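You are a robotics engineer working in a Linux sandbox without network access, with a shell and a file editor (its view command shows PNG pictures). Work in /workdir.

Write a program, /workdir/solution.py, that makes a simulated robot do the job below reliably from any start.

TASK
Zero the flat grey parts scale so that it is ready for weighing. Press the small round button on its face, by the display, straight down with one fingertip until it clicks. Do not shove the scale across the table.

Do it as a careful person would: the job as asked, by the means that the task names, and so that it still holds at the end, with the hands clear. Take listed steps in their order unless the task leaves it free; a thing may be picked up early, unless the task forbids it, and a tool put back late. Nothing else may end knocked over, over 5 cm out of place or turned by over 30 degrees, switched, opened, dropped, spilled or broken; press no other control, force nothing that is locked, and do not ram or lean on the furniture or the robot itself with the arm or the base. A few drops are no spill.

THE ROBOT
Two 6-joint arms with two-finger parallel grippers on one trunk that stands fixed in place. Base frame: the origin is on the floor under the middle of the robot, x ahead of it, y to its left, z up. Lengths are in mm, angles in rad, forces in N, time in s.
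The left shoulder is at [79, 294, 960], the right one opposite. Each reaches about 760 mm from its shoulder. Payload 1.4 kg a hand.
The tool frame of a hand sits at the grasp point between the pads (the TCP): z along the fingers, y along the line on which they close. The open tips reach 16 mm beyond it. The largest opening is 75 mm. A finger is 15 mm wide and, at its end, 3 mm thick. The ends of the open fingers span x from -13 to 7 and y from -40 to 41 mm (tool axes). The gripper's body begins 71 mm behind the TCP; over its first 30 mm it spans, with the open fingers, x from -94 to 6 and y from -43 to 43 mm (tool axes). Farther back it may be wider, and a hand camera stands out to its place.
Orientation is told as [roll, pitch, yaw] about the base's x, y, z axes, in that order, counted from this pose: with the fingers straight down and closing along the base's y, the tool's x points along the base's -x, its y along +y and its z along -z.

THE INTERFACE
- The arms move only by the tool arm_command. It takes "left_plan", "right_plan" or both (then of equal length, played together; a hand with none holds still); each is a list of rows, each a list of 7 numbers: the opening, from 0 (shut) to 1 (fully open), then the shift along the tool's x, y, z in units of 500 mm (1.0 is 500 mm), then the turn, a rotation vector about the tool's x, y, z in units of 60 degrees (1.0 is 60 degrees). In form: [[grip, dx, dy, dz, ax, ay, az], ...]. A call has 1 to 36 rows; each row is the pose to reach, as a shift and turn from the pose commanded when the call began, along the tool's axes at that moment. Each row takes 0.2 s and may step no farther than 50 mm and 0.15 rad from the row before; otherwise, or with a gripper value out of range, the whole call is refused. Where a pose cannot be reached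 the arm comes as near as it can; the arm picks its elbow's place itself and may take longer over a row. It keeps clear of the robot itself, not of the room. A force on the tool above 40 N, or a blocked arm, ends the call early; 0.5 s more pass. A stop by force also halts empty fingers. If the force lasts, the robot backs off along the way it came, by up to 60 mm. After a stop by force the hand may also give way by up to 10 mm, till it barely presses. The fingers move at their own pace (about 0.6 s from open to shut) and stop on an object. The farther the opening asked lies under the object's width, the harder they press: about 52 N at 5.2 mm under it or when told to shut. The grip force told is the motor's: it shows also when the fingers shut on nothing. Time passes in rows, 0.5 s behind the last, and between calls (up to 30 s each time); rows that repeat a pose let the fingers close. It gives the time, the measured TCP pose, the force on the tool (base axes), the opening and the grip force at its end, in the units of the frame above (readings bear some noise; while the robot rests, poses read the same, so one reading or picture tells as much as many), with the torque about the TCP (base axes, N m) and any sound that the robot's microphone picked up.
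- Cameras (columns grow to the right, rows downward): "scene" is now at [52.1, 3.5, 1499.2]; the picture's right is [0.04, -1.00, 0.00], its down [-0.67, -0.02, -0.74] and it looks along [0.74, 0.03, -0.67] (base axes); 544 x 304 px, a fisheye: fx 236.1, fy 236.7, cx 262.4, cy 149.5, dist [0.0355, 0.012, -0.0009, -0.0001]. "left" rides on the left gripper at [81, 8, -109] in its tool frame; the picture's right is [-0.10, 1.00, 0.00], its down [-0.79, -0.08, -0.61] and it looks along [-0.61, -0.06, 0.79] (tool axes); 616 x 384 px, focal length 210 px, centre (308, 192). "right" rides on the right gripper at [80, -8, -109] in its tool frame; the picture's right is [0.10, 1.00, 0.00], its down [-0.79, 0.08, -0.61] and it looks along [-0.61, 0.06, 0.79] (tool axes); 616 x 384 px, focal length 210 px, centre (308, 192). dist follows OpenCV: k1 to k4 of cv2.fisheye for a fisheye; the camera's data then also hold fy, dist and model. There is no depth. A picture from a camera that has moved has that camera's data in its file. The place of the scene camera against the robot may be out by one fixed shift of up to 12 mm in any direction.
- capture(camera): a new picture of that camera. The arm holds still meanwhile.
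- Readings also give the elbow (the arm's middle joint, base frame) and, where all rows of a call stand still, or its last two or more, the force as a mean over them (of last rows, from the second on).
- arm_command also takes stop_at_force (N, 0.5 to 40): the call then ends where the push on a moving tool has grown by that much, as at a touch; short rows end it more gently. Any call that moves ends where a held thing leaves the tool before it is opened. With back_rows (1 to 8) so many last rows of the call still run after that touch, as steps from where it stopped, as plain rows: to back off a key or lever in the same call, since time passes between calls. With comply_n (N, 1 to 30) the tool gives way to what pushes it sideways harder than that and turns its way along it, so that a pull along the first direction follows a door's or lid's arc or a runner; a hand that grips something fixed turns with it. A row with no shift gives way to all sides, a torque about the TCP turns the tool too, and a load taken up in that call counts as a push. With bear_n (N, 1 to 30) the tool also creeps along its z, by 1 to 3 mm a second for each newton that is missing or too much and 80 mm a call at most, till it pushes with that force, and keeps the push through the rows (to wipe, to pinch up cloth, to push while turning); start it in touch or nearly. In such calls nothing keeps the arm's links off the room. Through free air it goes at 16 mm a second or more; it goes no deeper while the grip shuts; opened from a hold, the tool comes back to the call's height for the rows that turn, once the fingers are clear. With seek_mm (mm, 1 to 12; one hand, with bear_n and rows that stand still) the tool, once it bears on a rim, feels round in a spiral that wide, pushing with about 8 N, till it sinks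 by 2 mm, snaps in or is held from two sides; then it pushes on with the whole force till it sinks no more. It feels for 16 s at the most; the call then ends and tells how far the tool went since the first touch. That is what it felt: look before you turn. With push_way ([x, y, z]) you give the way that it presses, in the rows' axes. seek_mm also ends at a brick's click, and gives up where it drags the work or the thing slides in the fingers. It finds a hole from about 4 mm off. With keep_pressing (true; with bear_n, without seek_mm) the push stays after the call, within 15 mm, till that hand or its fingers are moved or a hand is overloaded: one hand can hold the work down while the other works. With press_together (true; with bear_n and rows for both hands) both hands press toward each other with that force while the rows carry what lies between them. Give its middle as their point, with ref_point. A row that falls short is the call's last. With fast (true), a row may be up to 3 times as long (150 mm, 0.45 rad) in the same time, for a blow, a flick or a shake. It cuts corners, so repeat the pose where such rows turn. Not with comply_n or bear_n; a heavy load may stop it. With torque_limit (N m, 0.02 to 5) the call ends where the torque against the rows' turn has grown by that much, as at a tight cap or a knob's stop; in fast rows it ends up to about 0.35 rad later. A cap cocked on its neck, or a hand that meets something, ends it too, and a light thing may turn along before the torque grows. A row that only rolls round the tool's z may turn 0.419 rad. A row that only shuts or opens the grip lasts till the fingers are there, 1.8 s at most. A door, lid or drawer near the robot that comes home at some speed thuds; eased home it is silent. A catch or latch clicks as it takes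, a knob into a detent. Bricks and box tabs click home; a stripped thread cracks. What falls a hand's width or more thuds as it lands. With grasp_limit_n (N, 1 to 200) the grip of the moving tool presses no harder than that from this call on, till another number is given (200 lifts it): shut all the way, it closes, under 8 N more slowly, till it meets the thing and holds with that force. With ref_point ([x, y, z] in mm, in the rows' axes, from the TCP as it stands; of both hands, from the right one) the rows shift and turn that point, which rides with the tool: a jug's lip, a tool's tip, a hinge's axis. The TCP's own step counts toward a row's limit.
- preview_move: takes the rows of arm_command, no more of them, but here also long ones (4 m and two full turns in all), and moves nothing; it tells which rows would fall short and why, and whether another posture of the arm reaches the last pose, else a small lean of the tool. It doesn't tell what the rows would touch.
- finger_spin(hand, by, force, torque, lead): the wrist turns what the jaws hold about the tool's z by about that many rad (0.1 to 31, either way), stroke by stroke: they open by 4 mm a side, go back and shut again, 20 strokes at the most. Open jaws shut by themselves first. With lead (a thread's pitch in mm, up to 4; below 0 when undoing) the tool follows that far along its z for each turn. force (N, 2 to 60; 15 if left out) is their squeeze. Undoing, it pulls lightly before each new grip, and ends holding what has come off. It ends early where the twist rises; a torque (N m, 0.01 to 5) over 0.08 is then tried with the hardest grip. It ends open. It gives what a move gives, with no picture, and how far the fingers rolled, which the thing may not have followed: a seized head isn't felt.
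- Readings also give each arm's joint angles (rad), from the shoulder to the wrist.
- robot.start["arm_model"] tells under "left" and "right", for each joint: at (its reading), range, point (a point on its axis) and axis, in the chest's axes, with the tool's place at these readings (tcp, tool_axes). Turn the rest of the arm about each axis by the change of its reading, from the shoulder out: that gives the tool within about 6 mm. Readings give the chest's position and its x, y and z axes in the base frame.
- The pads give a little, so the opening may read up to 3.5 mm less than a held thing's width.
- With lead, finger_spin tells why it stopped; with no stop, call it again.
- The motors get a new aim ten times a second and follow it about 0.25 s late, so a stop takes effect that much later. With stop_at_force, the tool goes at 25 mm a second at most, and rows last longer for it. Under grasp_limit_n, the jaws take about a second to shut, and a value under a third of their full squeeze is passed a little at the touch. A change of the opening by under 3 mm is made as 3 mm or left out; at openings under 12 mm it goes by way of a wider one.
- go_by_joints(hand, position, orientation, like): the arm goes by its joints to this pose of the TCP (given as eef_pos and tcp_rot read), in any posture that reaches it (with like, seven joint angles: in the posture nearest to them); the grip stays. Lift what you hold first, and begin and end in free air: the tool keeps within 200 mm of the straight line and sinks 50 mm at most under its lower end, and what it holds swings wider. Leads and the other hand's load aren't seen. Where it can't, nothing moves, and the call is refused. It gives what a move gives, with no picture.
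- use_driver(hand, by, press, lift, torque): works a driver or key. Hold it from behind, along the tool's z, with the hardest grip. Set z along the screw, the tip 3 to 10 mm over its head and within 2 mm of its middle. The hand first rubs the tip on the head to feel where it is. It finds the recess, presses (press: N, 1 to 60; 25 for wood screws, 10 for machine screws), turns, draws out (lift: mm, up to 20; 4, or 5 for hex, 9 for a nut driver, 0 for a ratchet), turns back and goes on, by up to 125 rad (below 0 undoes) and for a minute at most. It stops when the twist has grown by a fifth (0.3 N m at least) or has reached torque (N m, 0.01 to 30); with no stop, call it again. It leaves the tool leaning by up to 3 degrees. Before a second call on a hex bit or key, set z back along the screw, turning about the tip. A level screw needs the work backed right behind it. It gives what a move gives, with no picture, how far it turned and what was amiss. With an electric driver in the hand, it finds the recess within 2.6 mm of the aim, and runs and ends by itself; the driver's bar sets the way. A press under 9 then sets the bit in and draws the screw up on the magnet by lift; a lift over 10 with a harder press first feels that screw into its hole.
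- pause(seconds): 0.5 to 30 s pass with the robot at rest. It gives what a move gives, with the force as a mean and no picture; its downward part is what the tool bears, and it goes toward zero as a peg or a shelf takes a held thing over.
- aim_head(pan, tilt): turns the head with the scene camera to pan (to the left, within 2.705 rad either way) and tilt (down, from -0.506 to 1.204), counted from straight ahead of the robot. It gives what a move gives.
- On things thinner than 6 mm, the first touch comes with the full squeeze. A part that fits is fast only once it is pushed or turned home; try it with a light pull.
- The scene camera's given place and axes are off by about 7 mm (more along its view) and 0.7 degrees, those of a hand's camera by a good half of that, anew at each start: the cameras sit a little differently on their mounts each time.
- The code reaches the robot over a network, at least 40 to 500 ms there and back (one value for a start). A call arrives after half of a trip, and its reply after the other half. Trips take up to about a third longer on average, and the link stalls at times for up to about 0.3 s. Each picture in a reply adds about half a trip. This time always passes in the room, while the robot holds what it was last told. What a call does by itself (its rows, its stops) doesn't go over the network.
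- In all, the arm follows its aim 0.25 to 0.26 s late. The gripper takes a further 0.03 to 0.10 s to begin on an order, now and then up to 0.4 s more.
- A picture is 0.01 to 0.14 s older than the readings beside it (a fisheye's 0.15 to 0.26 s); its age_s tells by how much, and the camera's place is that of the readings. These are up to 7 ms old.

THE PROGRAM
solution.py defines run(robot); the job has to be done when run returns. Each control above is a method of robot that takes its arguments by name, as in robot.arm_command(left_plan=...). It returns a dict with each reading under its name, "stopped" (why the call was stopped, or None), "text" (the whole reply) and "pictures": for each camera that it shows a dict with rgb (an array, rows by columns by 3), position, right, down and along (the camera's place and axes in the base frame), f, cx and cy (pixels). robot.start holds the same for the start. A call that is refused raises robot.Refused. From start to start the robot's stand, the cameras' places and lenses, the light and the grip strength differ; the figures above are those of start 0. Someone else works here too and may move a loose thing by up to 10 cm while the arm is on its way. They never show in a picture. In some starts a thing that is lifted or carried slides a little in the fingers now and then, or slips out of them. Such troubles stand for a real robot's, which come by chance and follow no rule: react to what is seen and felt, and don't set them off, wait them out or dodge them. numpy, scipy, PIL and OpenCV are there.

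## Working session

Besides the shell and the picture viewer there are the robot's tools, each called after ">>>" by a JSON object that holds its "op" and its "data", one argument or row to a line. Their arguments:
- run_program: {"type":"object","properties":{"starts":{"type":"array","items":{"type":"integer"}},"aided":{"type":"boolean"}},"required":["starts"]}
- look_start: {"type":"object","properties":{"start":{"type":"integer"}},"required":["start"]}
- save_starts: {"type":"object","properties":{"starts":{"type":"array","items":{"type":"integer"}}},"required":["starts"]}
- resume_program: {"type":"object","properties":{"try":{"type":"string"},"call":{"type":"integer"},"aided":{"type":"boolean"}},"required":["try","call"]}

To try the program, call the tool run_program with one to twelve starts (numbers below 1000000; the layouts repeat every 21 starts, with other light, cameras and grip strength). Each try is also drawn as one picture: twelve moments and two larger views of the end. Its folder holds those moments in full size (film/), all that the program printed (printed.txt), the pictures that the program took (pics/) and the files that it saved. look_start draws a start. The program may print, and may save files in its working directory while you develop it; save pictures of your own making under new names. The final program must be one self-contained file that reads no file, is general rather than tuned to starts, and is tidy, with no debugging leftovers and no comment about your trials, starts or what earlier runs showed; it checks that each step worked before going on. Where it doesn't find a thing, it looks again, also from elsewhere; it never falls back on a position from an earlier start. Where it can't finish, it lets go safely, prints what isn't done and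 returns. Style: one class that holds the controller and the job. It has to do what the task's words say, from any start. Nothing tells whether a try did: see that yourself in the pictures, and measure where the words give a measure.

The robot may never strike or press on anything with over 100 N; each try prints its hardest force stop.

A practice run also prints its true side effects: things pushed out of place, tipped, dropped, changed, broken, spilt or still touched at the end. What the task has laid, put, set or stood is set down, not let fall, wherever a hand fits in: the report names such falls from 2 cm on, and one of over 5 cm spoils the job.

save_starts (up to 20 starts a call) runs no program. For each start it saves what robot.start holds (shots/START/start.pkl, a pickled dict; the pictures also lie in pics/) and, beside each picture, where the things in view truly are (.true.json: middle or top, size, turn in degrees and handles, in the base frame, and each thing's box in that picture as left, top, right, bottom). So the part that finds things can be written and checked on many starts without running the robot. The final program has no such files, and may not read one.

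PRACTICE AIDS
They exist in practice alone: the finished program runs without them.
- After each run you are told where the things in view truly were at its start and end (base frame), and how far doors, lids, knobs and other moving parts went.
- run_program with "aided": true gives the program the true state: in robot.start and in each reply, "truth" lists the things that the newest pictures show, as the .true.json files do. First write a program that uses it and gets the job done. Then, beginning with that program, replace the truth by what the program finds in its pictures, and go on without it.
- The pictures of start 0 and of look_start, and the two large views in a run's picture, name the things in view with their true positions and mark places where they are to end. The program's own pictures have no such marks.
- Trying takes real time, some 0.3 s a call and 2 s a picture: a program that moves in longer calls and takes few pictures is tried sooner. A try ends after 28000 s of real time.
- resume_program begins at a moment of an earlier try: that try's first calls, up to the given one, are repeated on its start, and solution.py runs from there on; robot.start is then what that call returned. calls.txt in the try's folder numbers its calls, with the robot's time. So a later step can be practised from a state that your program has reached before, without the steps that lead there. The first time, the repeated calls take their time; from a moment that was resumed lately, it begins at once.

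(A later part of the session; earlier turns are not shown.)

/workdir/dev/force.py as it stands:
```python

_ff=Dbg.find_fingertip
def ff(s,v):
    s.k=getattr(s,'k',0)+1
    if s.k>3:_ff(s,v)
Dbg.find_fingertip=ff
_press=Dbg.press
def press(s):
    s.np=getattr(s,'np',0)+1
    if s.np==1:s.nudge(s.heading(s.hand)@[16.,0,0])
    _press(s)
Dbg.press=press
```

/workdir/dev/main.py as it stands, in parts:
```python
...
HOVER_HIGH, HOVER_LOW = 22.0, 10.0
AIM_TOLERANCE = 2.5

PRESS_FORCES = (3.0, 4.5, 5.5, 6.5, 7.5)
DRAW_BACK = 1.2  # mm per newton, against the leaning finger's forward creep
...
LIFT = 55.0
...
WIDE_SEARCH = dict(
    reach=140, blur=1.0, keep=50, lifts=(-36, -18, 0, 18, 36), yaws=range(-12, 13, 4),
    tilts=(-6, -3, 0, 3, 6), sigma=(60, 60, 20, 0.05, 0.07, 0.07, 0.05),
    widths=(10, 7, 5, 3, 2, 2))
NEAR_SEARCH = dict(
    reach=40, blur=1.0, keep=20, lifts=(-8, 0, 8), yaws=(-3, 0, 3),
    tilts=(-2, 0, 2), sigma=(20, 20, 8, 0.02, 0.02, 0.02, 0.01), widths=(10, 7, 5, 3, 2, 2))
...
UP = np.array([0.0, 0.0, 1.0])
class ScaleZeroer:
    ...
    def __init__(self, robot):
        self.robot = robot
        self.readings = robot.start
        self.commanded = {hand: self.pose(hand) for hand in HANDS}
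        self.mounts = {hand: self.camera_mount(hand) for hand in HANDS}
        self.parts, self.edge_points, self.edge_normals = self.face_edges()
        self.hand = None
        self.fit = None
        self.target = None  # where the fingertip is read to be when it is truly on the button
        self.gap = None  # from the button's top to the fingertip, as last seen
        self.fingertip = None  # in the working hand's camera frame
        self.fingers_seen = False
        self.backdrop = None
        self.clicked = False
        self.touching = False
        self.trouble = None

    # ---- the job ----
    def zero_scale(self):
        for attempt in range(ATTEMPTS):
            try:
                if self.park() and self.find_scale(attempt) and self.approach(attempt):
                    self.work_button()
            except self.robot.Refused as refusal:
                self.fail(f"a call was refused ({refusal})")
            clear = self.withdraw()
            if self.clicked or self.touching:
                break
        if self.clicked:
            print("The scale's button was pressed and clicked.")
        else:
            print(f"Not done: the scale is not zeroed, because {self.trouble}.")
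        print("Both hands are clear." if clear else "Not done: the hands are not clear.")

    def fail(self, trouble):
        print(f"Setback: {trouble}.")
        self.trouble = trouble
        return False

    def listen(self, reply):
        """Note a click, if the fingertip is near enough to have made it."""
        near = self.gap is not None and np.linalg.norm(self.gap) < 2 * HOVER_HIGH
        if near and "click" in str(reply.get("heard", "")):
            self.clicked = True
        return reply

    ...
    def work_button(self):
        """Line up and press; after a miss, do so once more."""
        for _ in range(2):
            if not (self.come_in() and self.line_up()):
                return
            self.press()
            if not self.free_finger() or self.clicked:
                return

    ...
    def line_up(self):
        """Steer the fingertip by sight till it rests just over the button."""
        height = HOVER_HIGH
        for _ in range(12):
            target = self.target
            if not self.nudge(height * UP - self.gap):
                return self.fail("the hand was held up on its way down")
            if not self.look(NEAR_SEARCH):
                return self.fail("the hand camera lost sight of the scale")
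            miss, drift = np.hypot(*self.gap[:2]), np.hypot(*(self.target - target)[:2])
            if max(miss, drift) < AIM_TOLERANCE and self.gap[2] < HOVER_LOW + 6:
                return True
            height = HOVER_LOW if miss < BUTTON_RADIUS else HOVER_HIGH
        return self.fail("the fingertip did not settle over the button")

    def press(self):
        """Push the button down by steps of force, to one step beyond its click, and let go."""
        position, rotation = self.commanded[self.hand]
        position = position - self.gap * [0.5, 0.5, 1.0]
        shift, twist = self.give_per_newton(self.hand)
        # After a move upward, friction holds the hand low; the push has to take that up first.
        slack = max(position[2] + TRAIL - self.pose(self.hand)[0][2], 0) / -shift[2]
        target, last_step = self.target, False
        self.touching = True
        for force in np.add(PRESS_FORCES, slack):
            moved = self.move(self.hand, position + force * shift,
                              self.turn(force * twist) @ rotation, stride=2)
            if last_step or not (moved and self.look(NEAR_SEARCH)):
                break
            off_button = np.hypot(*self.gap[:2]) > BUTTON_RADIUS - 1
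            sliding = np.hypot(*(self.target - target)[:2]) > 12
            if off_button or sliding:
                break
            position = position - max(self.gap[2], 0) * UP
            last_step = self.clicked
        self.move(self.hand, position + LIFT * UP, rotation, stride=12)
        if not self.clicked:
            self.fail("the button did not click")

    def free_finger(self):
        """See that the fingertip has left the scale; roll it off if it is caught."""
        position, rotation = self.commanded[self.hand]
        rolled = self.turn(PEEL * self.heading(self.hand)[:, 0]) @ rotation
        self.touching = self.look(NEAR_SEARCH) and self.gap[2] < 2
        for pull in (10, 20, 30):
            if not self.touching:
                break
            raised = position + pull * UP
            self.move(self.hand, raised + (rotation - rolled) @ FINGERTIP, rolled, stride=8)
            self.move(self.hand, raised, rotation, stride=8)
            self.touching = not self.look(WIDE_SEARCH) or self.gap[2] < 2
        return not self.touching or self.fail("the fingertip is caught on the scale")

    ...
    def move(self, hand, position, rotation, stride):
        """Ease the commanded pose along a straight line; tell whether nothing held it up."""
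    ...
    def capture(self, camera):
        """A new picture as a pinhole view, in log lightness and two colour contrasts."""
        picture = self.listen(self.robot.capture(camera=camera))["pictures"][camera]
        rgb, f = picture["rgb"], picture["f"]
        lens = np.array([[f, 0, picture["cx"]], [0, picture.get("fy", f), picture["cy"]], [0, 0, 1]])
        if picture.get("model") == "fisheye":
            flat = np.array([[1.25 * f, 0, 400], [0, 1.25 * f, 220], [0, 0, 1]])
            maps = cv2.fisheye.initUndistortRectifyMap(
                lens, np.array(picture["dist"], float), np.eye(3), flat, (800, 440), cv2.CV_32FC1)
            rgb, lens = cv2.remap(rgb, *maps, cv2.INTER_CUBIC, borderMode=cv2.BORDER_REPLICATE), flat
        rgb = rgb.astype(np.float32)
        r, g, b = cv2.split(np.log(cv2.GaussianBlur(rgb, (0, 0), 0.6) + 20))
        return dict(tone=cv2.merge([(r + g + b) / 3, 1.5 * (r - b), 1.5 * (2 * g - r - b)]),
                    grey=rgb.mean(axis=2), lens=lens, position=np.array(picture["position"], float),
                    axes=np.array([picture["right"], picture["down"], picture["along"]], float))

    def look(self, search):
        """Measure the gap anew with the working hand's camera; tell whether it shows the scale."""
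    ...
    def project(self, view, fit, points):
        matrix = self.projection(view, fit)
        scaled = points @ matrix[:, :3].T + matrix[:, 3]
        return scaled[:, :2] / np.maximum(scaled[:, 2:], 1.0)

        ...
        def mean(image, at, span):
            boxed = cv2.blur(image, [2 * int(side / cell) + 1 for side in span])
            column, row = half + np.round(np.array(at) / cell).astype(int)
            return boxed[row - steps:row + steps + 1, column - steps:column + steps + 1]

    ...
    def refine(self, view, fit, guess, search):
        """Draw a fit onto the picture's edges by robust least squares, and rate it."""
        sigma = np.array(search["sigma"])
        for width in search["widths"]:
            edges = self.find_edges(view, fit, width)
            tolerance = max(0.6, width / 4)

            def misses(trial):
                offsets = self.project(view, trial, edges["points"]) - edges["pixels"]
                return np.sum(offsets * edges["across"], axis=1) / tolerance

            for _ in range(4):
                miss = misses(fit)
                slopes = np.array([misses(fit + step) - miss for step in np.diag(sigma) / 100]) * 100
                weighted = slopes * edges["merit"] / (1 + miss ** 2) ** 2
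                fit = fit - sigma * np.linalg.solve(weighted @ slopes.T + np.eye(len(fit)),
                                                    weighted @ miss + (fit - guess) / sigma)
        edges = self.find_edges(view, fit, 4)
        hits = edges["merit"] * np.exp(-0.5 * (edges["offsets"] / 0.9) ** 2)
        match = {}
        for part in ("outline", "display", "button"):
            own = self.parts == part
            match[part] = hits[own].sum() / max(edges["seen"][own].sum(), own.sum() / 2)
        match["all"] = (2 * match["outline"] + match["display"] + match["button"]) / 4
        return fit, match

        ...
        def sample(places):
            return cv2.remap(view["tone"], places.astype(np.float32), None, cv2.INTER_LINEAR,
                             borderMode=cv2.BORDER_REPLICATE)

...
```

```bash
cd /workdir && cp dev/main.py dev/main_v3.py && python - <<'EOF'
p='dev/main.py'
s=open(p).read()
def rep(a,b):
    global s
    assert s.count(a)==1,(s.count(a),a)
    s=s.replace(a,b)
rep("""        self.clicked = False
        self.touching = False
""","""        self.clicked = False  # a click was heard since the fingertip began to line up
        self.pressed = False  # and the fingertip was then seen down on the button
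        self.touching = False
""")
rep("""            if self.clicked or self.touching:
                break
        if self.clicked:
""","""            if self.pressed or self.touching:
                break
        if self.pressed:
""")
rep('''        """Note a click, if the fingertip is near enough to have made it."""
        near = self.gap is not None and np.linalg.norm(self.gap) < 2 * HOVER_HIGH
        if near and "click" in str(reply.get("heard", "")):
            self.clicked = True
''','''        """Note a click in a reply, and hand the reply on."""
        if "click" in str(reply.get("heard", "")):
            self.clicked = True
''')
rep("            if not self.free_finger() or self.clicked:","            if not self.free_finger() or self.pressed:")
rep("""        height = HOVER_HIGH
        for _ in range(12):
""","""        self.clicked = False
        height = HOVER_HIGH
        for _ in range(12):
""")
rep("        target, last_step = self.target, False\n","        target = self.target\n")
rep("            if last_step or not (moved","            if self.pressed or not (moved")
rep("""            last_step = self.clicked
        self.move(self.hand, position + LIFT * UP, rotation, stride=12)
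        if not self.clicked:
            self.fail("the button did not click")
""","""            self.pressed = self.clicked and self.gap[2] < TOUCH_GAP
        self.move(self.hand, position + LIFT * UP, rotation, stride=12)
        if not self.pressed:
            self.fail("no click came with the fingertip seen on the button")
""")
rep("self.look(NEAR_SEARCH) and self.gap[2] < 2","self.look(NEAR_SEARCH) and self.gap[2] < TOUCH_GAP")
rep("not self.look(WIDE_SEARCH) or self.gap[2] < 2","not self.look(WIDE_SEARCH) or self.gap[2] < TOUCH_GAP")
rep("AIM_TOLERANCE = 2.5\n","AIM_TOLERANCE = 2.5\nTOUCH_GAP = 2.0\n")
open(p,'w').write(s)
EOF
awk 'length>100{print FILENAME":"FNR": "length": "$0}' dev/main.py; sed -n 312,345p dev/main.py
```

```text
dev/main.py:376: 101:         lens = np.array([[f, 0, picture["cx"]], [0, picture.get("fy", f), picture["cy"]], [0, 0, 1]])
dev/main.py:381: 101:             rgb, lens = cv2.remap(rgb, *maps, cv2.INTER_CUBIC, borderMode=cv2.BORDER_REPLICATE), flat
dev/main.py:452: 101:                     edges.append((part, [*middle + normal * half + offset * along, 0], [*normal, 0]))
dev/main.py:541: 101:                 slopes = np.array([misses(fit + step) - miss for step in np.diag(sigma) / 100]) * 100
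dev/main.py:575: 102:         profile = np.mean([sample(line + t * spread[:, None]) for t in np.linspace(-1, 1, 5)], axis=0)
dev/main.py:590: 102:         face = np.percentile(sample(self.project(view, fit, 0.7 * points[outline])[None])[..., 0], 35)
        shifts = np.array([moved - position for moved, _ in poses])
        twists = Rotation.from_matrix([turned @ rotation.T for _, turned in poses]).as_rotvec()
        return shifts / step, twists / step

    def elbow_angle(self, hand, tip, rotation):
        """The elbow's angle with the fingertip at this place; 0 if it can't get there."""
        low, high = np.array(self.robot.start["arm_model"][hand]["range"]).T
        joints = (low + high) / 2
        for _ in range(40):
            position, axes = self.tool_at(hand, joints)
            twist = Rotation.from_matrix(rotation @ axes.T).as_rotvec()
            error = np.r_[tip - rotation @ FINGERTIP - position, 300 * twist]
            if np.linalg.norm(error) < 0.2:
                return joints[ELBOW]
            shifts, twists = self.jacobian(hand, joints)
            slopes = np.c_[shifts, 300 * twists]
            step = np.linalg.solve(slopes @ slopes.T + 100 * np.eye(len(joints)), slopes @ error)
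            joints = np.clip(joints + step / max(1, np.abs(step).max() / 0.3), low, high)
        return 0.0

    def way_to_button(self, hand):
        """The level way from the hand's shoulder to the button."""
        shoulder = self.robot.start["arm_model"][hand]["point"][0]
        return (self.target - self.robot.start["chest position"] - shoulder)[:2]

    def heading(self, hand):
        ahead, left = self.way_to_button(hand)
        return self.turn(np.arctan2(left, ahead) * UP)

    def posture(self, hand):
        """The most upright orientation that reaches the button with ease; None if none does."""
        facing = self.turn(-self.fit[4:]) @ self.heading(hand)
        for lean, bend in zip(LEANS, ELBOW_BENDS):
            rotation = facing @ self.turn([0, -lean, 0]) @ FINGERS_DOWN @ self.turn(ROLL * UP)
```

```bash
cd /workdir && python - <<'EOF'
p='dev/main.py'
s=open(p).read()
def rep(a,b):
    global s
    assert s.count(a)==1,(s.count(a),a)
    s=s.replace(a,b)
rep("TOUCH_GAP = 2.0\n","TOUCH_GAP = 4.0  # a fingertip seen lower than this over the button counts as touching\n")
rep("""        rgb, f = picture["rgb"], picture["f"]
        lens = np.array([[f, 0, picture["cx"]], [0, picture.get("fy", f), picture["cy"]], [0, 0, 1]])
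""","""        rgb, f, cx, cy = (picture[key] for key in ("rgb", "f", "cx", "cy"))
        lens = np.array([[f, 0, cx], [0, picture.get("fy", f), cy], [0, 0, 1]])
""")
rep("""            rgb, lens = cv2.remap(rgb, *maps, cv2.INTER_CUBIC, borderMode=cv2.BORDER_REPLICATE), flat
""","""            rgb = cv2.remap(rgb, *maps, cv2.INTER_CUBIC, borderMode=cv2.BORDER_REPLICATE)
            lens = flat
""")
rep("""                    edges.append((part, [*middle + normal * half + offset * along, 0], [*normal, 0]))
""","""                    point = middle + normal * half + offset * along
                    edges.append((part, [*point, 0], [*normal, 0]))
""")
rep("""                slopes = np.array([misses(fit + step) - miss for step in np.diag(sigma) / 100]) * 100
""","""                slopes = np.array([misses(fit + step) - miss for step in probes]) * 100
""")
rep("""        sigma = np.array(search["sigma"])
""","""        sigma = np.array(search["sigma"])
        probes = np.diag(sigma) / 100
""")
rep("""        profile = np.mean([sample(line + t * spread[:, None]) for t in np.linspace(-1, 1, 5)], axis=0)
""","""        strips = [sample(line + share * spread[:, None]) for share in np.linspace(-1, 1, 5)]
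        profile = np.mean(strips, axis=0)
""")
rep("""        face = np.percentile(sample(self.project(view, fit, 0.7 * points[outline])[None])[..., 0], 35)
""","""        inside = self.project(view, fit, 0.7 * points[outline])
        face = np.percentile(sample(inside[None])[..., 0], 35)
""")
open(p,'w').write(s)
EOF
awk 'length>100' dev/main.py; python -m pyflakes dev/main.py 2>/dev/null; python -c "import ast;ast.parse(open('dev/main.py').read())"; cat dev/main.py dev/dbg.py dev/force.py > solution.py; sed -n 70,250p dev/main.py
```

```text
ATTEMPTS = 5
UP = np.array([0.0, 0.0, 1.0])


class ScaleZeroer:
    """Finds the scale, steers a fingertip onto its button by sight and presses it."""

    def __init__(self, robot):
        self.robot = robot
        self.readings = robot.start
        self.commanded = {hand: self.pose(hand) for hand in HANDS}
        self.mounts = {hand: self.camera_mount(hand) for hand in HANDS}
        self.parts, self.edge_points, self.edge_normals = self.face_edges()
        self.hand = None
        self.fit = None
        self.target = None  # where the fingertip is read to be when it is truly on the button
        self.gap = None  # from the button's top to the fingertip, as last seen
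        self.fingertip = None  # in the working hand's camera frame
        self.fingers_seen = False
        self.backdrop = None
        self.clicked = False  # a click was heard since the fingertip began to line up
        self.pressed = False  # and the fingertip was then seen down on the button
        self.touching = False
        self.trouble = None

    # ---- the job ----

    def zero_scale(self):
        for attempt in range(ATTEMPTS):
            try:
                if self.park() and self.find_scale(attempt) and self.approach(attempt):
                    self.work_button()
            except self.robot.Refused as refusal:
                self.fail(f"a call was refused ({refusal})")
            clear = self.withdraw()
            if self.pressed or self.touching:
                break
        if self.pressed:
            print("The scale's button was pressed and clicked.")
        else:
            print(f"Not done: the scale is not zeroed, because {self.trouble}.")
        print("Both hands are clear." if clear else "Not done: the hands are not clear.")

    def fail(self, trouble):
        print(f"Setback: {trouble}.")
        self.trouble = trouble
        return False

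    def listen(self, reply):
        """Note a click in a reply, and hand the reply on."""
        if "click" in str(reply.get("heard", "")):
            self.clicked = True
        return reply

    def park(self):
        """Take both hands aside, clear of the table and of the head's view."""
        for hand in HANDS:
            away = np.linalg.norm(self.pose(hand)[0] - PARKED[hand]) > 25
            if away and not self.travel(hand, PARKED[hand], FINGERS_DOWN):
                return self.fail(f"the {hand} hand did not get out of the way")
        self.hand = self.gap = None
        return True

    def find_scale(self, attempt):
        """Look for the scale with the head, in one direction after another."""
        for pan, tilt in HEAD_AIMS[attempt:] + HEAD_AIMS[:attempt]:
            self.readings = self.robot.aim_head(pan=pan, tilt=tilt)
            self.readings = self.robot.pause(seconds=0.5)
            view = self.capture("scene")
            ray = view["axes"][2]
            middle = view["position"] + ray * (BENCH_HEIGHT - view["position"][2]) / ray[2]
            self.fit, match = self.locate(view, np.r_[middle, -np.pi / 2, 0, 0, 0], HEAD_SEARCH)
            if match["outline"] > 0.4 and match["outline"] + match["display"] > 0.55:
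                self.target = self.fit[:3]
                return True
        return self.fail("the head camera does not show the scale")

    def approach(self, attempt):
        """Bring a hand high over the button and find the scale in that hand's camera."""
        hands = [hand for hand in HANDS if self.posture(hand) is not None]
        if not hands:
            return self.fail("the button is out of reach")
        hands.sort(key=lambda hand: np.linalg.norm(self.way_to_button(hand)))
        self.hand = hands[attempt // 2 % len(hands)]
        eye, axes = self.mounts[self.hand]
        self.fingertip = axes @ (FINGERTIP - eye)
        self.fingers_seen, self.backdrop = False, None
        for offset in VIEWPOINTS:
            if not self.hover(offset):
                return False
            if self.look(WIDE_SEARCH):
                return True
        return self.fail("the hand camera does not show the scale")

    def hover(self, offset):
        """Take up the pressing posture, with the fingertip at an offset from the button."""
        rotation = self.posture(self.hand)
        if rotation is None:
            return self.fail(f"the button is out of the {self.hand} hand's reach")
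        tip = self.target + self.heading(self.hand) @ offset
        return (self.travel(self.hand, tip - rotation @ FINGERTIP, rotation)
                or self.fail("the hand did not get over the button"))

    def work_button(self):
        """Line up and press; after a miss, do so once more."""
        for _ in range(2):
            if not (self.come_in() and self.line_up()):
                return
            self.press()
            if not self.free_finger() or self.pressed:
                return

    def come_in(self):
        """Come over the button; take a second way if the first hides the finger ends."""
        for way in WAYS_IN:
            for offset in way:
                if not self.hover(offset):
                    return False
                if not self.look(WIDE_SEARCH):
                    return self.fail("the hand camera lost sight of the scale")
            if self.fingers_seen:
                break
        return True

    def line_up(self):
        """Steer the fingertip by sight till it rests just over the button."""
        self.clicked = False
        height = HOVER_HIGH
        for _ in range(12):
            target = self.target
            if not self.nudge(height * UP - self.gap):
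                return self.fail("the hand was held up on its way down")
            if not self.look(NEAR_SEARCH):
                return self.fail("the hand camera lost sight of the scale")
            miss, drift = np.hypot(*self.gap[:2]), np.hypot(*(self.target - target)[:2])
            if max(miss, drift) < AIM_TOLERANCE and self.gap[2] < HOVER_LOW + 6:
                return True
            height = HOVER_LOW if miss < BUTTON_RADIUS else HOVER_HIGH
        return self.fail("the fingertip did not settle over the button")

    def press(self):
        """Push the button down by steps of force, to one step beyond its click, and let go."""
        position, rotation = self.commanded[self.hand]
        position = position - self.gap * [0.5, 0.5, 1.0]
        shift, twist = self.give_per_newton(self.hand)
        # After a move upward, friction holds the hand low; the push has to take that up first.
        slack = max(position[2] + TRAIL - self.pose(self.hand)[0][2], 0) / -shift[2]
        target = self.target
        self.touching = True
        for force in np.add(PRESS_FORCES, slack):
            moved = self.move(self.hand, position + force * shift,
                              self.turn(force * twist) @ rotation, stride=2)
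            if self.pressed or not (moved and self.look(NEAR_SEARCH)):
                break
            off_button = np.hypot(*self.gap[:2]) > BUTTON_RADIUS - 1
            sliding = np.hypot(*(self.target - target)[:2]) > 12
            if off_button or sliding:
                break
            position = position - max(self.gap[2], 0) * UP
            self.pressed = self.clicked and self.gap[2] < TOUCH_GAP
        self.move(self.hand, position + LIFT * UP, rotation, stride=12)
        if not self.pressed:
            self.fail("no click came with the fingertip seen on the button")

    def free_finger(self):
        """See that the fingertip has left the scale; roll it off if it is caught."""
        position, rotation = self.commanded[self.hand]
        rolled = self.turn(PEEL * self.heading(self.hand)[:, 0]) @ rotation
        self.touching = self.look(NEAR_SEARCH) and self.gap[2] < TOUCH_GAP
        for pull in (10, 20, 30):
            if not self.touching:
                break
            raised = position + pull * UP
            self.move(self.hand, raised + (rotation - rolled) @ FINGERTIP, rolled, stride=8)
            self.move(self.hand, raised, rotation, stride=8)
            self.touching = not self.look(WIDE_SEARCH) or self.gap[2] < TOUCH_GAP
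        return not self.touching or self.fail("the fingertip is caught on the scale")

    def withdraw(self):
        """Lift the working hand and park it; tell whether both hands are parked."""
        if self.touching:
```

>>> {"op": "run_program", "data": {
  "starts": [45,10,24,9459],
  "aided": true
}}

```text
start 45: the program ran to its end; ended at 88 s after 41 calls; force stops 0; side effects: none; picture: runs/024_start45/film.png
truly, at the start (base frame, mm): parts scale middle [800.0, 55.0, 769.0], turned -90.0 degrees
truly, at the end (base frame, mm): parts scale tare button middle [714.0, 0.0, 780.0], slid to -0.0 (shut 0.0, open 2.0); parts scale middle [800.0, 55.0, 769.0], turned -90.0 degrees
truly, parts that move: parts scale tare button slides from 0 (shut) to 2 (open) mm: -0 at the start, -0 to 2 on the way, -0 at the end
Setback: no click came with the fingertip seen on the button.
The scale's button was pressed and clicked.
Both hands are clear.
left lean 58 elb 0.871 looks 17 head [0.6, 0.3] minq 0.51 click | [13.9, -1.6, -3.2] | [8.5, -3.5, 37.7] | click | [-0.4, -1.9, -3.2] | [-7.7, -1.2, 27.7]

start 10: the program ran to its end; ended at 76 s after 41 calls; force stops 0; side effects: none; picture: runs/024_start10/film.png
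truly, at the start (base frame, mm): parts scale tare button middle [689.0, -53.0, 780.0], slid to -0.0 (shut 0.0, open 2.0); parts scale middle [775.0, 1.0, 770.0], turned -90.0 degrees
truly, at the end (base frame, mm): parts scale middle [775.0, 1.0, 770.0], turned -90.0 degrees
truly, parts that move: parts scale tare button slides from 0 (shut) to 2 (open) mm: -0 at the start, -0 to 2 on the way, -0 at the end
Setback: no click came with the fingertip seen on the button.
The scale's button was pressed and clicked.
Both hands are clear.
right lean 44 elb 0.881 looks 17 head [0.59, 0.35] minq 0.53 click | [6.2, 6.0, -2.9] | [-2.8, 5.1, 8.5] | click | [-0.2, 1.8, -3.0] | [-6.7, 2.8, 29.4]

start 24: the program ran to its end; ended at 80 s after 41 calls; force stops 0; side effects: none; picture: runs/024_start24/film.png
truly, at the start (base frame, mm): parts scale tare button middle [714.0, -1.0, 782.0], slid to -0.0 (shut 0.0, open 2.0); parts scale middle [800.0, 55.0, 772.0], turned -90.0 degrees
truly, at the end (base frame, mm): parts scale tare button middle [714.0, 0.0, 782.0], slid to -0.0 (shut 0.0, open 2.0); parts scale middle [800.0, 55.0, 772.0], turned -90.0 degrees
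truly, parts that move: parts scale tare button slides from 0 (shut) to 2 (open) mm: -0 at the start, -0 to 2 on the way, -0 at the end
Setback: no click came with the fingertip seen on the button.
The scale's button was pressed and clicked.
Both hands are clear.
right lean 58 elb 0.813 looks 17 head [0.6, 0.42] minq 0.49 [15.9, -2.5, -3.2] | [13.7, -3.7, 45.4] | click | [-2.2, -1.3, -3.0] | [-2.9, -1.8, 31.6]

start 9459: the program ran to its end; ended at 77 s after 41 calls; force stops 0; side effects: none; picture: runs/024_start9459/film.png
truly, at the start (base frame, mm): parts scale middle [783.0, 114.0, 761.0], turned -85.0 degrees
truly, at the end (base frame, mm): parts scale tare button middle [702.0, 52.0, 771.0], slid to -0.0 (shut 0.0, open 2.0); parts scale middle [783.0, 114.0, 761.0], turned -85.0 degrees
truly, parts that move: parts scale tare button slides from 0 (shut) to 2 (open) mm: -0 at the start, -0 to 2 on the way, -0 at the end
Setback: no click came with the fingertip seen on the button.
The scale's button was pressed and clicked.
Both hands are clear.
left lean 51 elb 0.911 looks 17 head [0.6, 0.26] minq 0.55 [16.6, -0.2, -2.4] | [11.9, -0.3, 30.5] | click | [-1.5, 1.5, -1.2] | [-8.2, 0.4, 28.3]
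```

```bash
cd /workdir && cp dev/main.py solution.py && grep -n -i -E "truth|pickle|open\(|debug|dbg" solution.py; wc -l solution.py
```

```text
610 solution.py
```

>>> {"op": "run_program", "data": {
  "starts": [30009,31018,32027,33036,34045,35054,36063,37072,38081,39090,40099,41108]
}}

```text
start 30009: the program ran to its end; ended at 51 s after 22 calls; force stops 0; side effects: none; picture: runs/025_start30009/film.png
truly, at the start (base frame, mm): parts scale middle [790.0, 75.0, 768.0], turned -87.0 degrees
truly, at the end (base frame, mm): parts scale tare button middle [707.0, 16.0, 778.0], slid to -0.0 (shut 0.0, open 2.0); parts scale middle [790.0, 75.0, 768.0], turned -87.0 degrees
truly, parts that move: parts scale tare button slides from 0 (shut) to 2 (open) mm: -0 at the start, -0 to 1.9 on the way, -0 at the end
The scale's button was pressed and clicked.
Both hands are clear.

start 31018: the program ran to its end; ended at 53 s after 22 calls; force stops 0; side effects: none; picture: runs/025_start31018/film.png
truly, at the start (base frame, mm): parts scale middle [760.0, -45.0, 761.0], turned -94.0 degrees
truly, at the end (base frame, mm): parts scale middle [760.0, -45.0, 761.0], turned -94.0 degrees
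truly, parts that move: parts scale tare button slides from 0 (shut) to 2 (open) mm: -0 at the start, -0 to 2 on the way, -0 at the end
The scale's button was pressed and clicked.
Both hands are clear.

start 32027: the program ran to its end; ended at 50 s after 22 calls; force stops 0; side effects: none; picture: runs/025_start32027/film.png
truly, at the start (base frame, mm): parts scale middle [775.0, 31.0, 765.0], turned -92.0 degrees
truly, at the end (base frame, mm): parts scale middle [775.0, 31.0, 765.0], turned -92.0 degrees
truly, parts that move: parts scale tare button slides from 0 (shut) to 2 (open) mm: -0 at the start, -0 to 2 on the way, -0 at the end
The scale's button was pressed and clicked.
Both hands are clear.

start 33036: the program ran to its end; ended at 54 s after 22 calls; force stops 0; side effects: none; picture: runs/025_start33036/film.png
truly, at the start (base frame, mm): parts scale middle [800.0, 55.0, 761.0], turned -90.0 degrees
truly, at the end (base frame, mm): parts scale tare button middle [714.0, -1.0, 772.0], slid to -0.0 (shut 0.0, open 2.0); parts scale middle [800.0, 55.0, 761.0], turned -90.0 degrees
truly, parts that move: parts scale tare button slides from 0 (shut) to 2 (open) mm: -0 at the start, -0 to 2 on the way, -0 at the end
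The scale's button was pressed and clicked.
Both hands are clear.

start 34045: the program ran to its end; ended at 46 s after 22 calls; force stops 0; side effects: none; picture: runs/025_start34045/film.png
truly, at the start (base frame, mm): parts scale tare button middle [654.0, -55.0, 776.0], slid to -0.0 (shut 0.0, open 2.0); parts scale middle [741.0, -1.0, 766.0], turned -90.0 degrees
truly, at the end (base frame, mm): parts scale middle [741.0, -1.0, 766.0], turned -90.0 degrees
truly, parts that move: parts scale tare button slides from 0 (shut) to 2 (open) mm: -0 at the start, -0 to 2 on the way, -0 at the end
The scale's button was pressed and clicked.
Both hands are clear.

start 35054: the program ran to its end; ended at 53 s after 28 calls; force stops 0; side effects: none; picture: runs/025_start35054/film.png
truly, at the start (base frame, mm): parts scale middle [769.0, 88.0, 771.0], turned -88.0 degrees
truly, at the end (base frame, mm): parts scale tare button middle [685.0, 30.0, 781.0], slid to -0.0 (shut 0.0, open 2.0); parts scale middle [769.0, 88.0, 771.0], turned -88.0 degrees
truly, parts that move: parts scale tare button slides from 0 (shut) to 2 (open) mm: -0 at the start, -0 to 2 on the way, -0 at the end
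The scale's button was pressed and clicked.
Both hands are clear.

start 36063: the program ran to its end; ended at 49 s after 22 calls; force stops 0; side effects: none; picture: runs/025_start36063/film.png
truly, at the start (base frame, mm): parts scale middle [786.0, -26.0, 762.0], turned -95.0 degrees
truly, at the end (base frame, mm): parts scale middle [786.0, -26.0, 762.0], turned -95.0 degrees
truly, parts that move: parts scale tare button slides from 0 (shut) to 2 (open) mm: -0 at the start, -0 to 2 on the way, -0 at the end
The scale's button was pressed and clicked.
Both hands are clear.

start 37072: the program ran to its end; ended at 52 s after 26 calls; force stops 0; side effects: none; picture: runs/025_start37072/film.png
truly, at the start (base frame, mm): parts scale middle [765.0, -47.0, 778.0], turned -94.0 degrees
truly, at the end (base frame, mm): parts scale middle [765.0, -47.0, 778.0], turned -94.0 degrees
truly, parts that move: parts scale tare button slides from 0 (shut) to 2 (open) mm: -0 at the start, -0 to 2 on the way, -0 at the end
The scale's button was pressed and clicked.
Both hands are clear.

start 38081: the program ran to its end; ended at 52 s after 30 calls; force stops 0; side effects: none; picture: runs/025_start38081/film.png
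truly, at the start (base frame, mm): parts scale tare button middle [660.0, -76.0, 775.0], slid to -0.0 (shut 0.0, open 2.0); parts scale middle [749.0, -27.0, 765.0], turned -94.0 degrees
truly, at the end (base frame, mm): parts scale middle [749.0, -27.0, 765.0], turned -94.0 degrees
truly, parts that move: parts scale tare button slides from 0 (shut) to 2 (open) mm: -0 at the start, -0 to 2 on the way, -0 at the end
The scale's button was pressed and clicked.
Both hands are clear.

start 39090: the program ran to its end; ended at 49 s after 22 calls; force stops 0; side effects: none; picture: runs/025_start39090/film.png
truly, at the start (base frame, mm): parts scale middle [783.0, 114.0, 776.0], turned -85.0 degrees
truly, at the end (base frame, mm): parts scale tare button middle [703.0, 51.0, 786.0], slid to -0.0 (shut 0.0, open 2.0); parts scale middle [783.0, 114.0, 776.0], turned -85.0 degrees
truly, parts that move: parts scale tare button slides from 0 (shut) to 2 (open) mm: -0 at the start, -0 to 2 on the way, -0 at the end
The scale's button was pressed and clicked.
Both hands are clear.

start 40099: the program ran to its end; ended at 48 s after 24 calls; force stops 0; side effects: none; picture: runs/025_start40099/film.png
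truly, at the start (base frame, mm): parts scale tare button middle [689.0, -53.0, 778.0], slid to -0.0 (shut 0.0, open 2.0); parts scale middle [775.0, 1.0, 768.0], turned -90.0 degrees
truly, at the end (base frame, mm): parts scale tare button middle [689.0, -53.0, 778.0], slid to -0.0 (shut 0.0, open 2.0); parts scale middle [775.0, 1.0, 768.0], turned -90.0 degrees
truly, parts that move: parts scale tare button slides from 0 (shut) to 2 (open) mm: -0 at the start, -0 to 2 on the way, -0 at the end
The scale's button was pressed and clicked.
Both hands are clear.

start 41108: the program ran to its end; ended at 47 s after 22 calls; force stops 0; side effects: none; picture: runs/025_start41108/film.png
truly, at the start (base frame, mm): parts scale tare button middle [689.0, -86.0, 779.0], slid to -0.0 (shut 0.0, open 2.0); parts scale middle [779.0, -38.0, 769.0], turned -95.0 degrees
truly, at the end (base frame, mm): parts scale middle [779.0, -38.0, 769.0], turned -95.0 degrees
truly, parts that move: parts scale tare button slides from 0 (shut) to 2 (open) mm: -0 at the start, -0 to 2 on the way, -0 at the end
The scale's button was pressed and clicked.
Both hands are clear.
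```

View /workdir/runs/025_start38081/film.png

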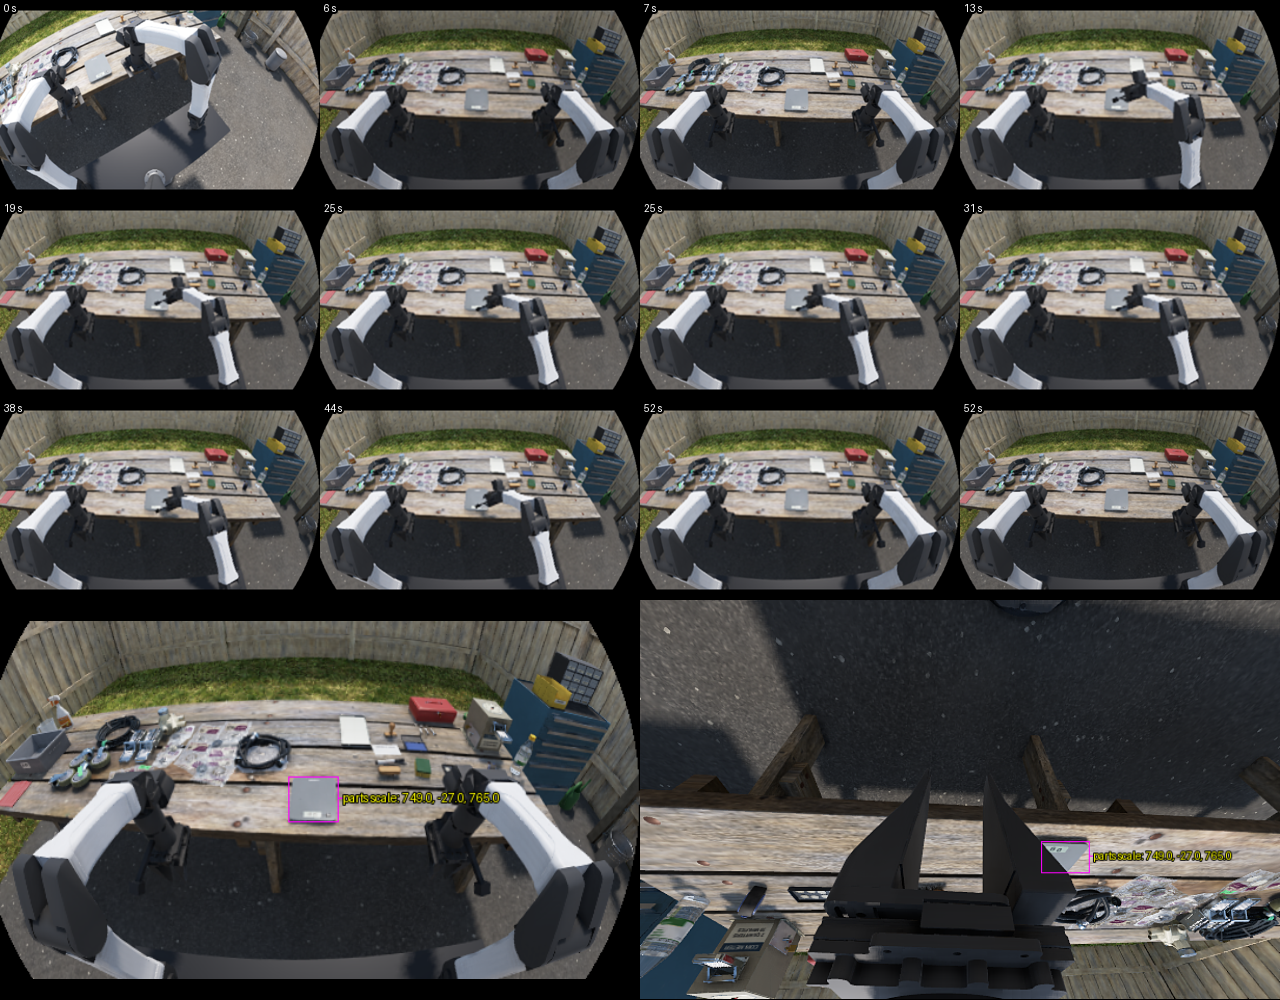

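```bash
cd /workdir && cat runs/025_start38081/calls.txt | cut -c1-160; ls runs/025_start38081/pics runs/025_start38081/film; cat runs/025_start35054/calls.txt | cut -c1-160
```

```text
1 2.0 s arm_command
2 4.4 s arm_command
3 5.9 s aim_head
4 7.0 s pause
5 7.1 s capture
6 12.9 s arm_command
7 13.0 s capture
8 16.3 s arm_command
9 16.4 s capture
10 19.4 s arm_command
11 19.6 s capture
12 22.7 s arm_command
13 22.9 s capture
14 24.9 s arm_command
15 25.0 s capture
16 27.0 s arm_command
17 27.1 s capture
18 29.1 s arm_command
19 29.3 s capture
20 31.2 s arm_command
21 31.4 s capture
22 33.4 s arm_command
23 33.5 s capture
24 38.2 s arm_command
25 38.4 s capture
26 41.2 s arm_command
27 43.8 s arm_command
28 43.9 s capture
29 47.3 s arm_command
30 51.7 s arm_command
runs/025_start38081/film:
00_0s.png
01_6s.png
02_7s.png
03_13s.png
04_19s.png
05_25s.png
06_25s.png
07_31s.png
08_38s.png
09_44s.png
10_52s.png
11_52s.png

runs/025_start38081/pics:
000_left.json
000_left.png
000_right.json
000_right.png
000_scene.json
000_scene.png
006_scene.json
006_scene.png
009_right.json
009_right.png
011_right.json
011_right.png
014_right.json
014_right.png
016_right.json
016_right.png
019_right.json
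019_right.png
021_right.json
021_right.png
023_right.json
023_right.png
026_right.json
026_right.png
028_right.json
028_right.png
031_right.json
031_right.png
035_right.json
035_right.png
1 2.4 s arm_command
2 5.0 s arm_command
3 6.2 s aim_head
4 7.3 s pause
5 7.4 s capture
6 14.2 s arm_command
7 14.3 s capture
8 17.9 s arm_command
9 17.9 s capture
10 21.0 s arm_command
11 21.1 s capture
12 24.3 s arm_command
13 24.4 s capture
14 26.3 s arm_command
15 26.4 s capture
16 28.4 s arm_command
17 28.5 s capture
18 30.5 s arm_command
19 30.7 s capture
20 32.6 s arm_command
21 32.7 s capture
22 38.0 s arm_command
23 38.0 s capture
24 41.1 s arm_command
25 43.8 s arm_command
26 43.9 s capture
27 47.2 s arm_command
28 52.8 s arm_command
```

>>> {"op": "run_program", "data": {
  "starts": [42117,43126,44135,45144,46153,47162,48171,49180,50189,500013,650142,999993]
}}

```text
start 42117: the program ran to its end; ended at 55 s after 22 calls; force stops 0; side effects: none; picture: runs/026_start42117/film.png
truly, at the start (base frame, mm): parts scale middle [774.0, 83.0, 776.0], turned -85.0 degrees
truly, at the end (base frame, mm): parts scale tare button middle [694.0, 21.0, 786.0], slid to -0.0 (shut 0.0, open 2.0); parts scale middle [774.0, 83.0, 776.0], turned -85.0 degrees
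truly, parts that move: parts scale tare button slides from 0 (shut) to 2 (open) mm: -0 at the start, -0 to 2 on the way, -0 at the end
The scale's button was pressed and clicked.
Both hands are clear.

start 43126: the program ran to its end; ended at 51 s after 24 calls; force stops 0; side effects: none; picture: runs/026_start43126/film.png
truly, at the start (base frame, mm): parts scale tare button middle [664.0, 2.0, 787.0], slid to -0.0 (shut 0.0, open 2.0); parts scale middle [751.0, 55.0, 777.0], turned -91.0 degrees
truly, at the end (base frame, mm): parts scale tare button middle [664.0, 2.0, 787.0], slid to -0.0 (shut 0.0, open 2.0); parts scale middle [751.0, 55.0, 777.0], turned -91.0 degrees
truly, parts that move: parts scale tare button slides from 0 (shut) to 2 (open) mm: -0 at the start, -0 to 2 on the way, -0 at the end
The scale's button was pressed and clicked.
Both hands are clear.

start 44135: the program ran to its end; ended at 53 s after 22 calls; force stops 0; side effects: none; picture: runs/026_start44135/film.png
truly, at the start (base frame, mm): parts scale tare button middle [669.0, -49.0, 775.0], slid to -0.0 (shut 0.0, open 2.0); parts scale middle [758.0, 1.0, 765.0], turned -93.0 degrees
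truly, at the end (base frame, mm): parts scale tare button middle [669.0, -49.0, 775.0], slid to -0.0 (shut 0.0, open 2.0); parts scale middle [758.0, 1.0, 765.0], turned -93.0 degrees
truly, parts that move: parts scale tare button slides from 0 (shut) to 2 (open) mm: -0 at the start, -0 to 2 on the way, -0 at the end
The scale's button was pressed and clicked.
Both hands are clear.

start 45144: the program ran to its end; ended at 47 s after 22 calls; force stops 0; side effects: none; picture: runs/026_start45144/film.png
truly, at the start (base frame, mm): parts scale middle [771.0, -6.0, 773.0], turned -94.0 degrees
truly, at the end (base frame, mm): parts scale middle [771.0, -6.0, 773.0], turned -94.0 degrees
truly, parts that move: parts scale tare button slides from 0 (shut) to 2 (open) mm: -0 at the start, -0 to 2 on the way, -0 at the end
The scale's button was pressed and clicked.
Both hands are clear.

start 46153: the program ran to its end; ended at 54 s after 22 calls; force stops 0; side effects: none; picture: runs/026_start46153/film.png
truly, at the start (base frame, mm): parts scale middle [729.0, 111.0, 772.0], turned -84.0 degrees
truly, at the end (base frame, mm): parts scale tare button middle [649.0, 48.0, 782.0], slid to -0.0 (shut 0.0, open 2.0); parts scale middle [729.0, 111.0, 772.0], turned -84.0 degrees
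truly, parts that move: parts scale tare button slides from 0 (shut) to 2 (open) mm: -0 at the start, -0 to 2 on the way, -0 at the end
The scale's button was pressed and clicked.
Both hands are clear.

start 47162: the program ran to its end; ended at 48 s after 24 calls; force stops 0; side effects: none; picture: runs/026_start47162/film.png
truly, at the start (base frame, mm): parts scale tare button middle [663.0, 56.0, 777.0], slid to -0.0 (shut 0.0, open 2.0); parts scale middle [746.0, 116.0, 767.0], turned -87.0 degrees
truly, at the end (base frame, mm): parts scale tare button middle [663.0, 56.0, 777.0], slid to -0.0 (shut 0.0, open 2.0); parts scale middle [746.0, 116.0, 767.0], turned -87.0 degrees
truly, parts that move: parts scale tare button slides from 0 (shut) to 2 (open) mm: -0 at the start, -0 to 2 on the way, -0 at the end
The scale's button was pressed and clicked.
Both hands are clear.

start 48171: the program ran to its end; ended at 49 s after 22 calls; force stops 0; side effects: none; picture: runs/026_start48171/film.png
truly, at the start (base frame, mm): parts scale tare button middle [678.0, 66.0, 785.0], slid to -0.0 (shut 0.0, open 2.0); parts scale middle [759.0, 128.0, 775.0], turned -85.0 degrees
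truly, at the end (base frame, mm): parts scale tare button middle [678.0, 66.0, 785.0], slid to -0.0 (shut 0.0, open 2.0); parts scale middle [759.0, 128.0, 775.0], turned -85.0 degrees
truly, parts that move: parts scale tare button slides from 0 (shut) to 2 (open) mm: -0 at the start, -0 to 2 on the way, -0 at the end
The scale's button was pressed and clicked.
Both hands are clear.

start 49180: the program ran to its end; ended at 45 s after 22 calls; force stops 0; side effects: none; picture: runs/026_start49180/film.png
truly, at the start (base frame, mm): parts scale middle [751.0, 33.0, 772.0], turned -92.0 degrees
truly, at the end (base frame, mm): parts scale middle [751.0, 33.0, 772.0], turned -92.0 degrees
truly, parts that move: parts scale tare button slides from 0 (shut) to 2 (open) mm: -0 at the start, -0 to 2 on the way, -0 at the end
The scale's button was pressed and clicked.
Both hands are clear.

start 50189: the program ran to its end; ended at 55 s after 26 calls; force stops 0; side effects: none; picture: runs/026_start50189/film.png
truly, at the start (base frame, mm): parts scale tare button middle [677.0, 26.0, 777.0], slid to -0.0 (shut 0.0, open 2.0); parts scale middle [761.0, 84.0, 767.0], turned -88.0 degrees
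truly, at the end (base frame, mm): parts scale tare button middle [677.0, 26.0, 777.0], slid to -0.0 (shut 0.0, open 2.0); parts scale middle [761.0, 84.0, 767.0], turned -88.0 degrees
truly, parts that move: parts scale tare button slides from 0 (shut) to 2 (open) mm: -0 at the start, -0 to 2 on the way, -0 at the end
The scale's button was pressed and clicked.
Both hands are clear.

start 500013: the program ran to its end; ended at 49 s after 22 calls; force stops 0; side effects: none; picture: runs/026_start500013/film.png
truly, at the start (base frame, mm): parts scale tare button middle [714.0, -1.0, 771.0], slid to -0.0 (shut 0.0, open 2.0); parts scale middle [800.0, 55.0, 761.0], turned -90.0 degrees
truly, at the end (base frame, mm): parts scale tare button middle [714.0, -1.0, 771.0], slid to -0.0 (shut 0.0, open 2.0); parts scale middle [800.0, 55.0, 761.0], turned -90.0 degrees
truly, parts that move: parts scale tare button slides from 0 (shut) to 2 (open) mm: -0 at the start, -0 to 1.9 on the way, -0 at the end
The scale's button was pressed and clicked.
Both hands are clear.

start 650142: the program ran to its end; ended at 50 s after 22 calls; force stops 0; side effects: none; picture: runs/026_start650142/film.png
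truly, at the start (base frame, mm): parts scale middle [800.0, 55.0, 759.0], turned -90.0 degrees
truly, at the end (base frame, mm): parts scale middle [800.0, 55.0, 759.0], turned -90.0 degrees
truly, parts that move: parts scale tare button slides from 0 (shut) to 2 (open) mm: -0 at the start, -0 to 2 on the way, -0 at the end
The scale's button was pressed and clicked.
Both hands are clear.

start 999993: the program ran to its end; ended at 48 s after 22 calls; force stops 0; side effects: none; picture: runs/026_start999993/film.png
truly, at the start (base frame, mm): parts scale middle [771.0, -6.0, 763.0], turned -94.0 degrees
truly, at the end (base frame, mm): parts scale middle [771.0, -6.0, 763.0], turned -94.0 degrees
truly, parts that move: parts scale tare button slides from 0 (shut) to 2 (open) mm: -0 at the start, -0 to 2 on the way, -0 at the end
The scale's button was pressed and clicked.
Both hands are clear.
```

View /workdir/runs/025_start38081/pics/031_right.png

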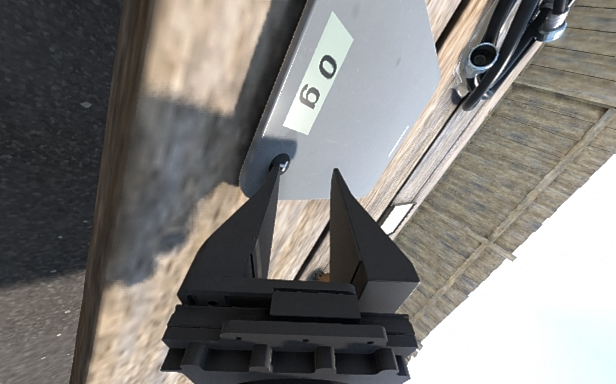

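```bash
cd /workdir && cmp solution.py dev/main.py && cmp solution.py runs/026_start999993/solution.py && echo same && grep -n "^import\|^from\|^class\|^def " solution.py
```

```text
same
9:import itertools
11:import cv2
12:import numpy as np
13:from scipy.spatial.transform import Rotation
74:class ScaleZeroer:
609:def run(robot):
```

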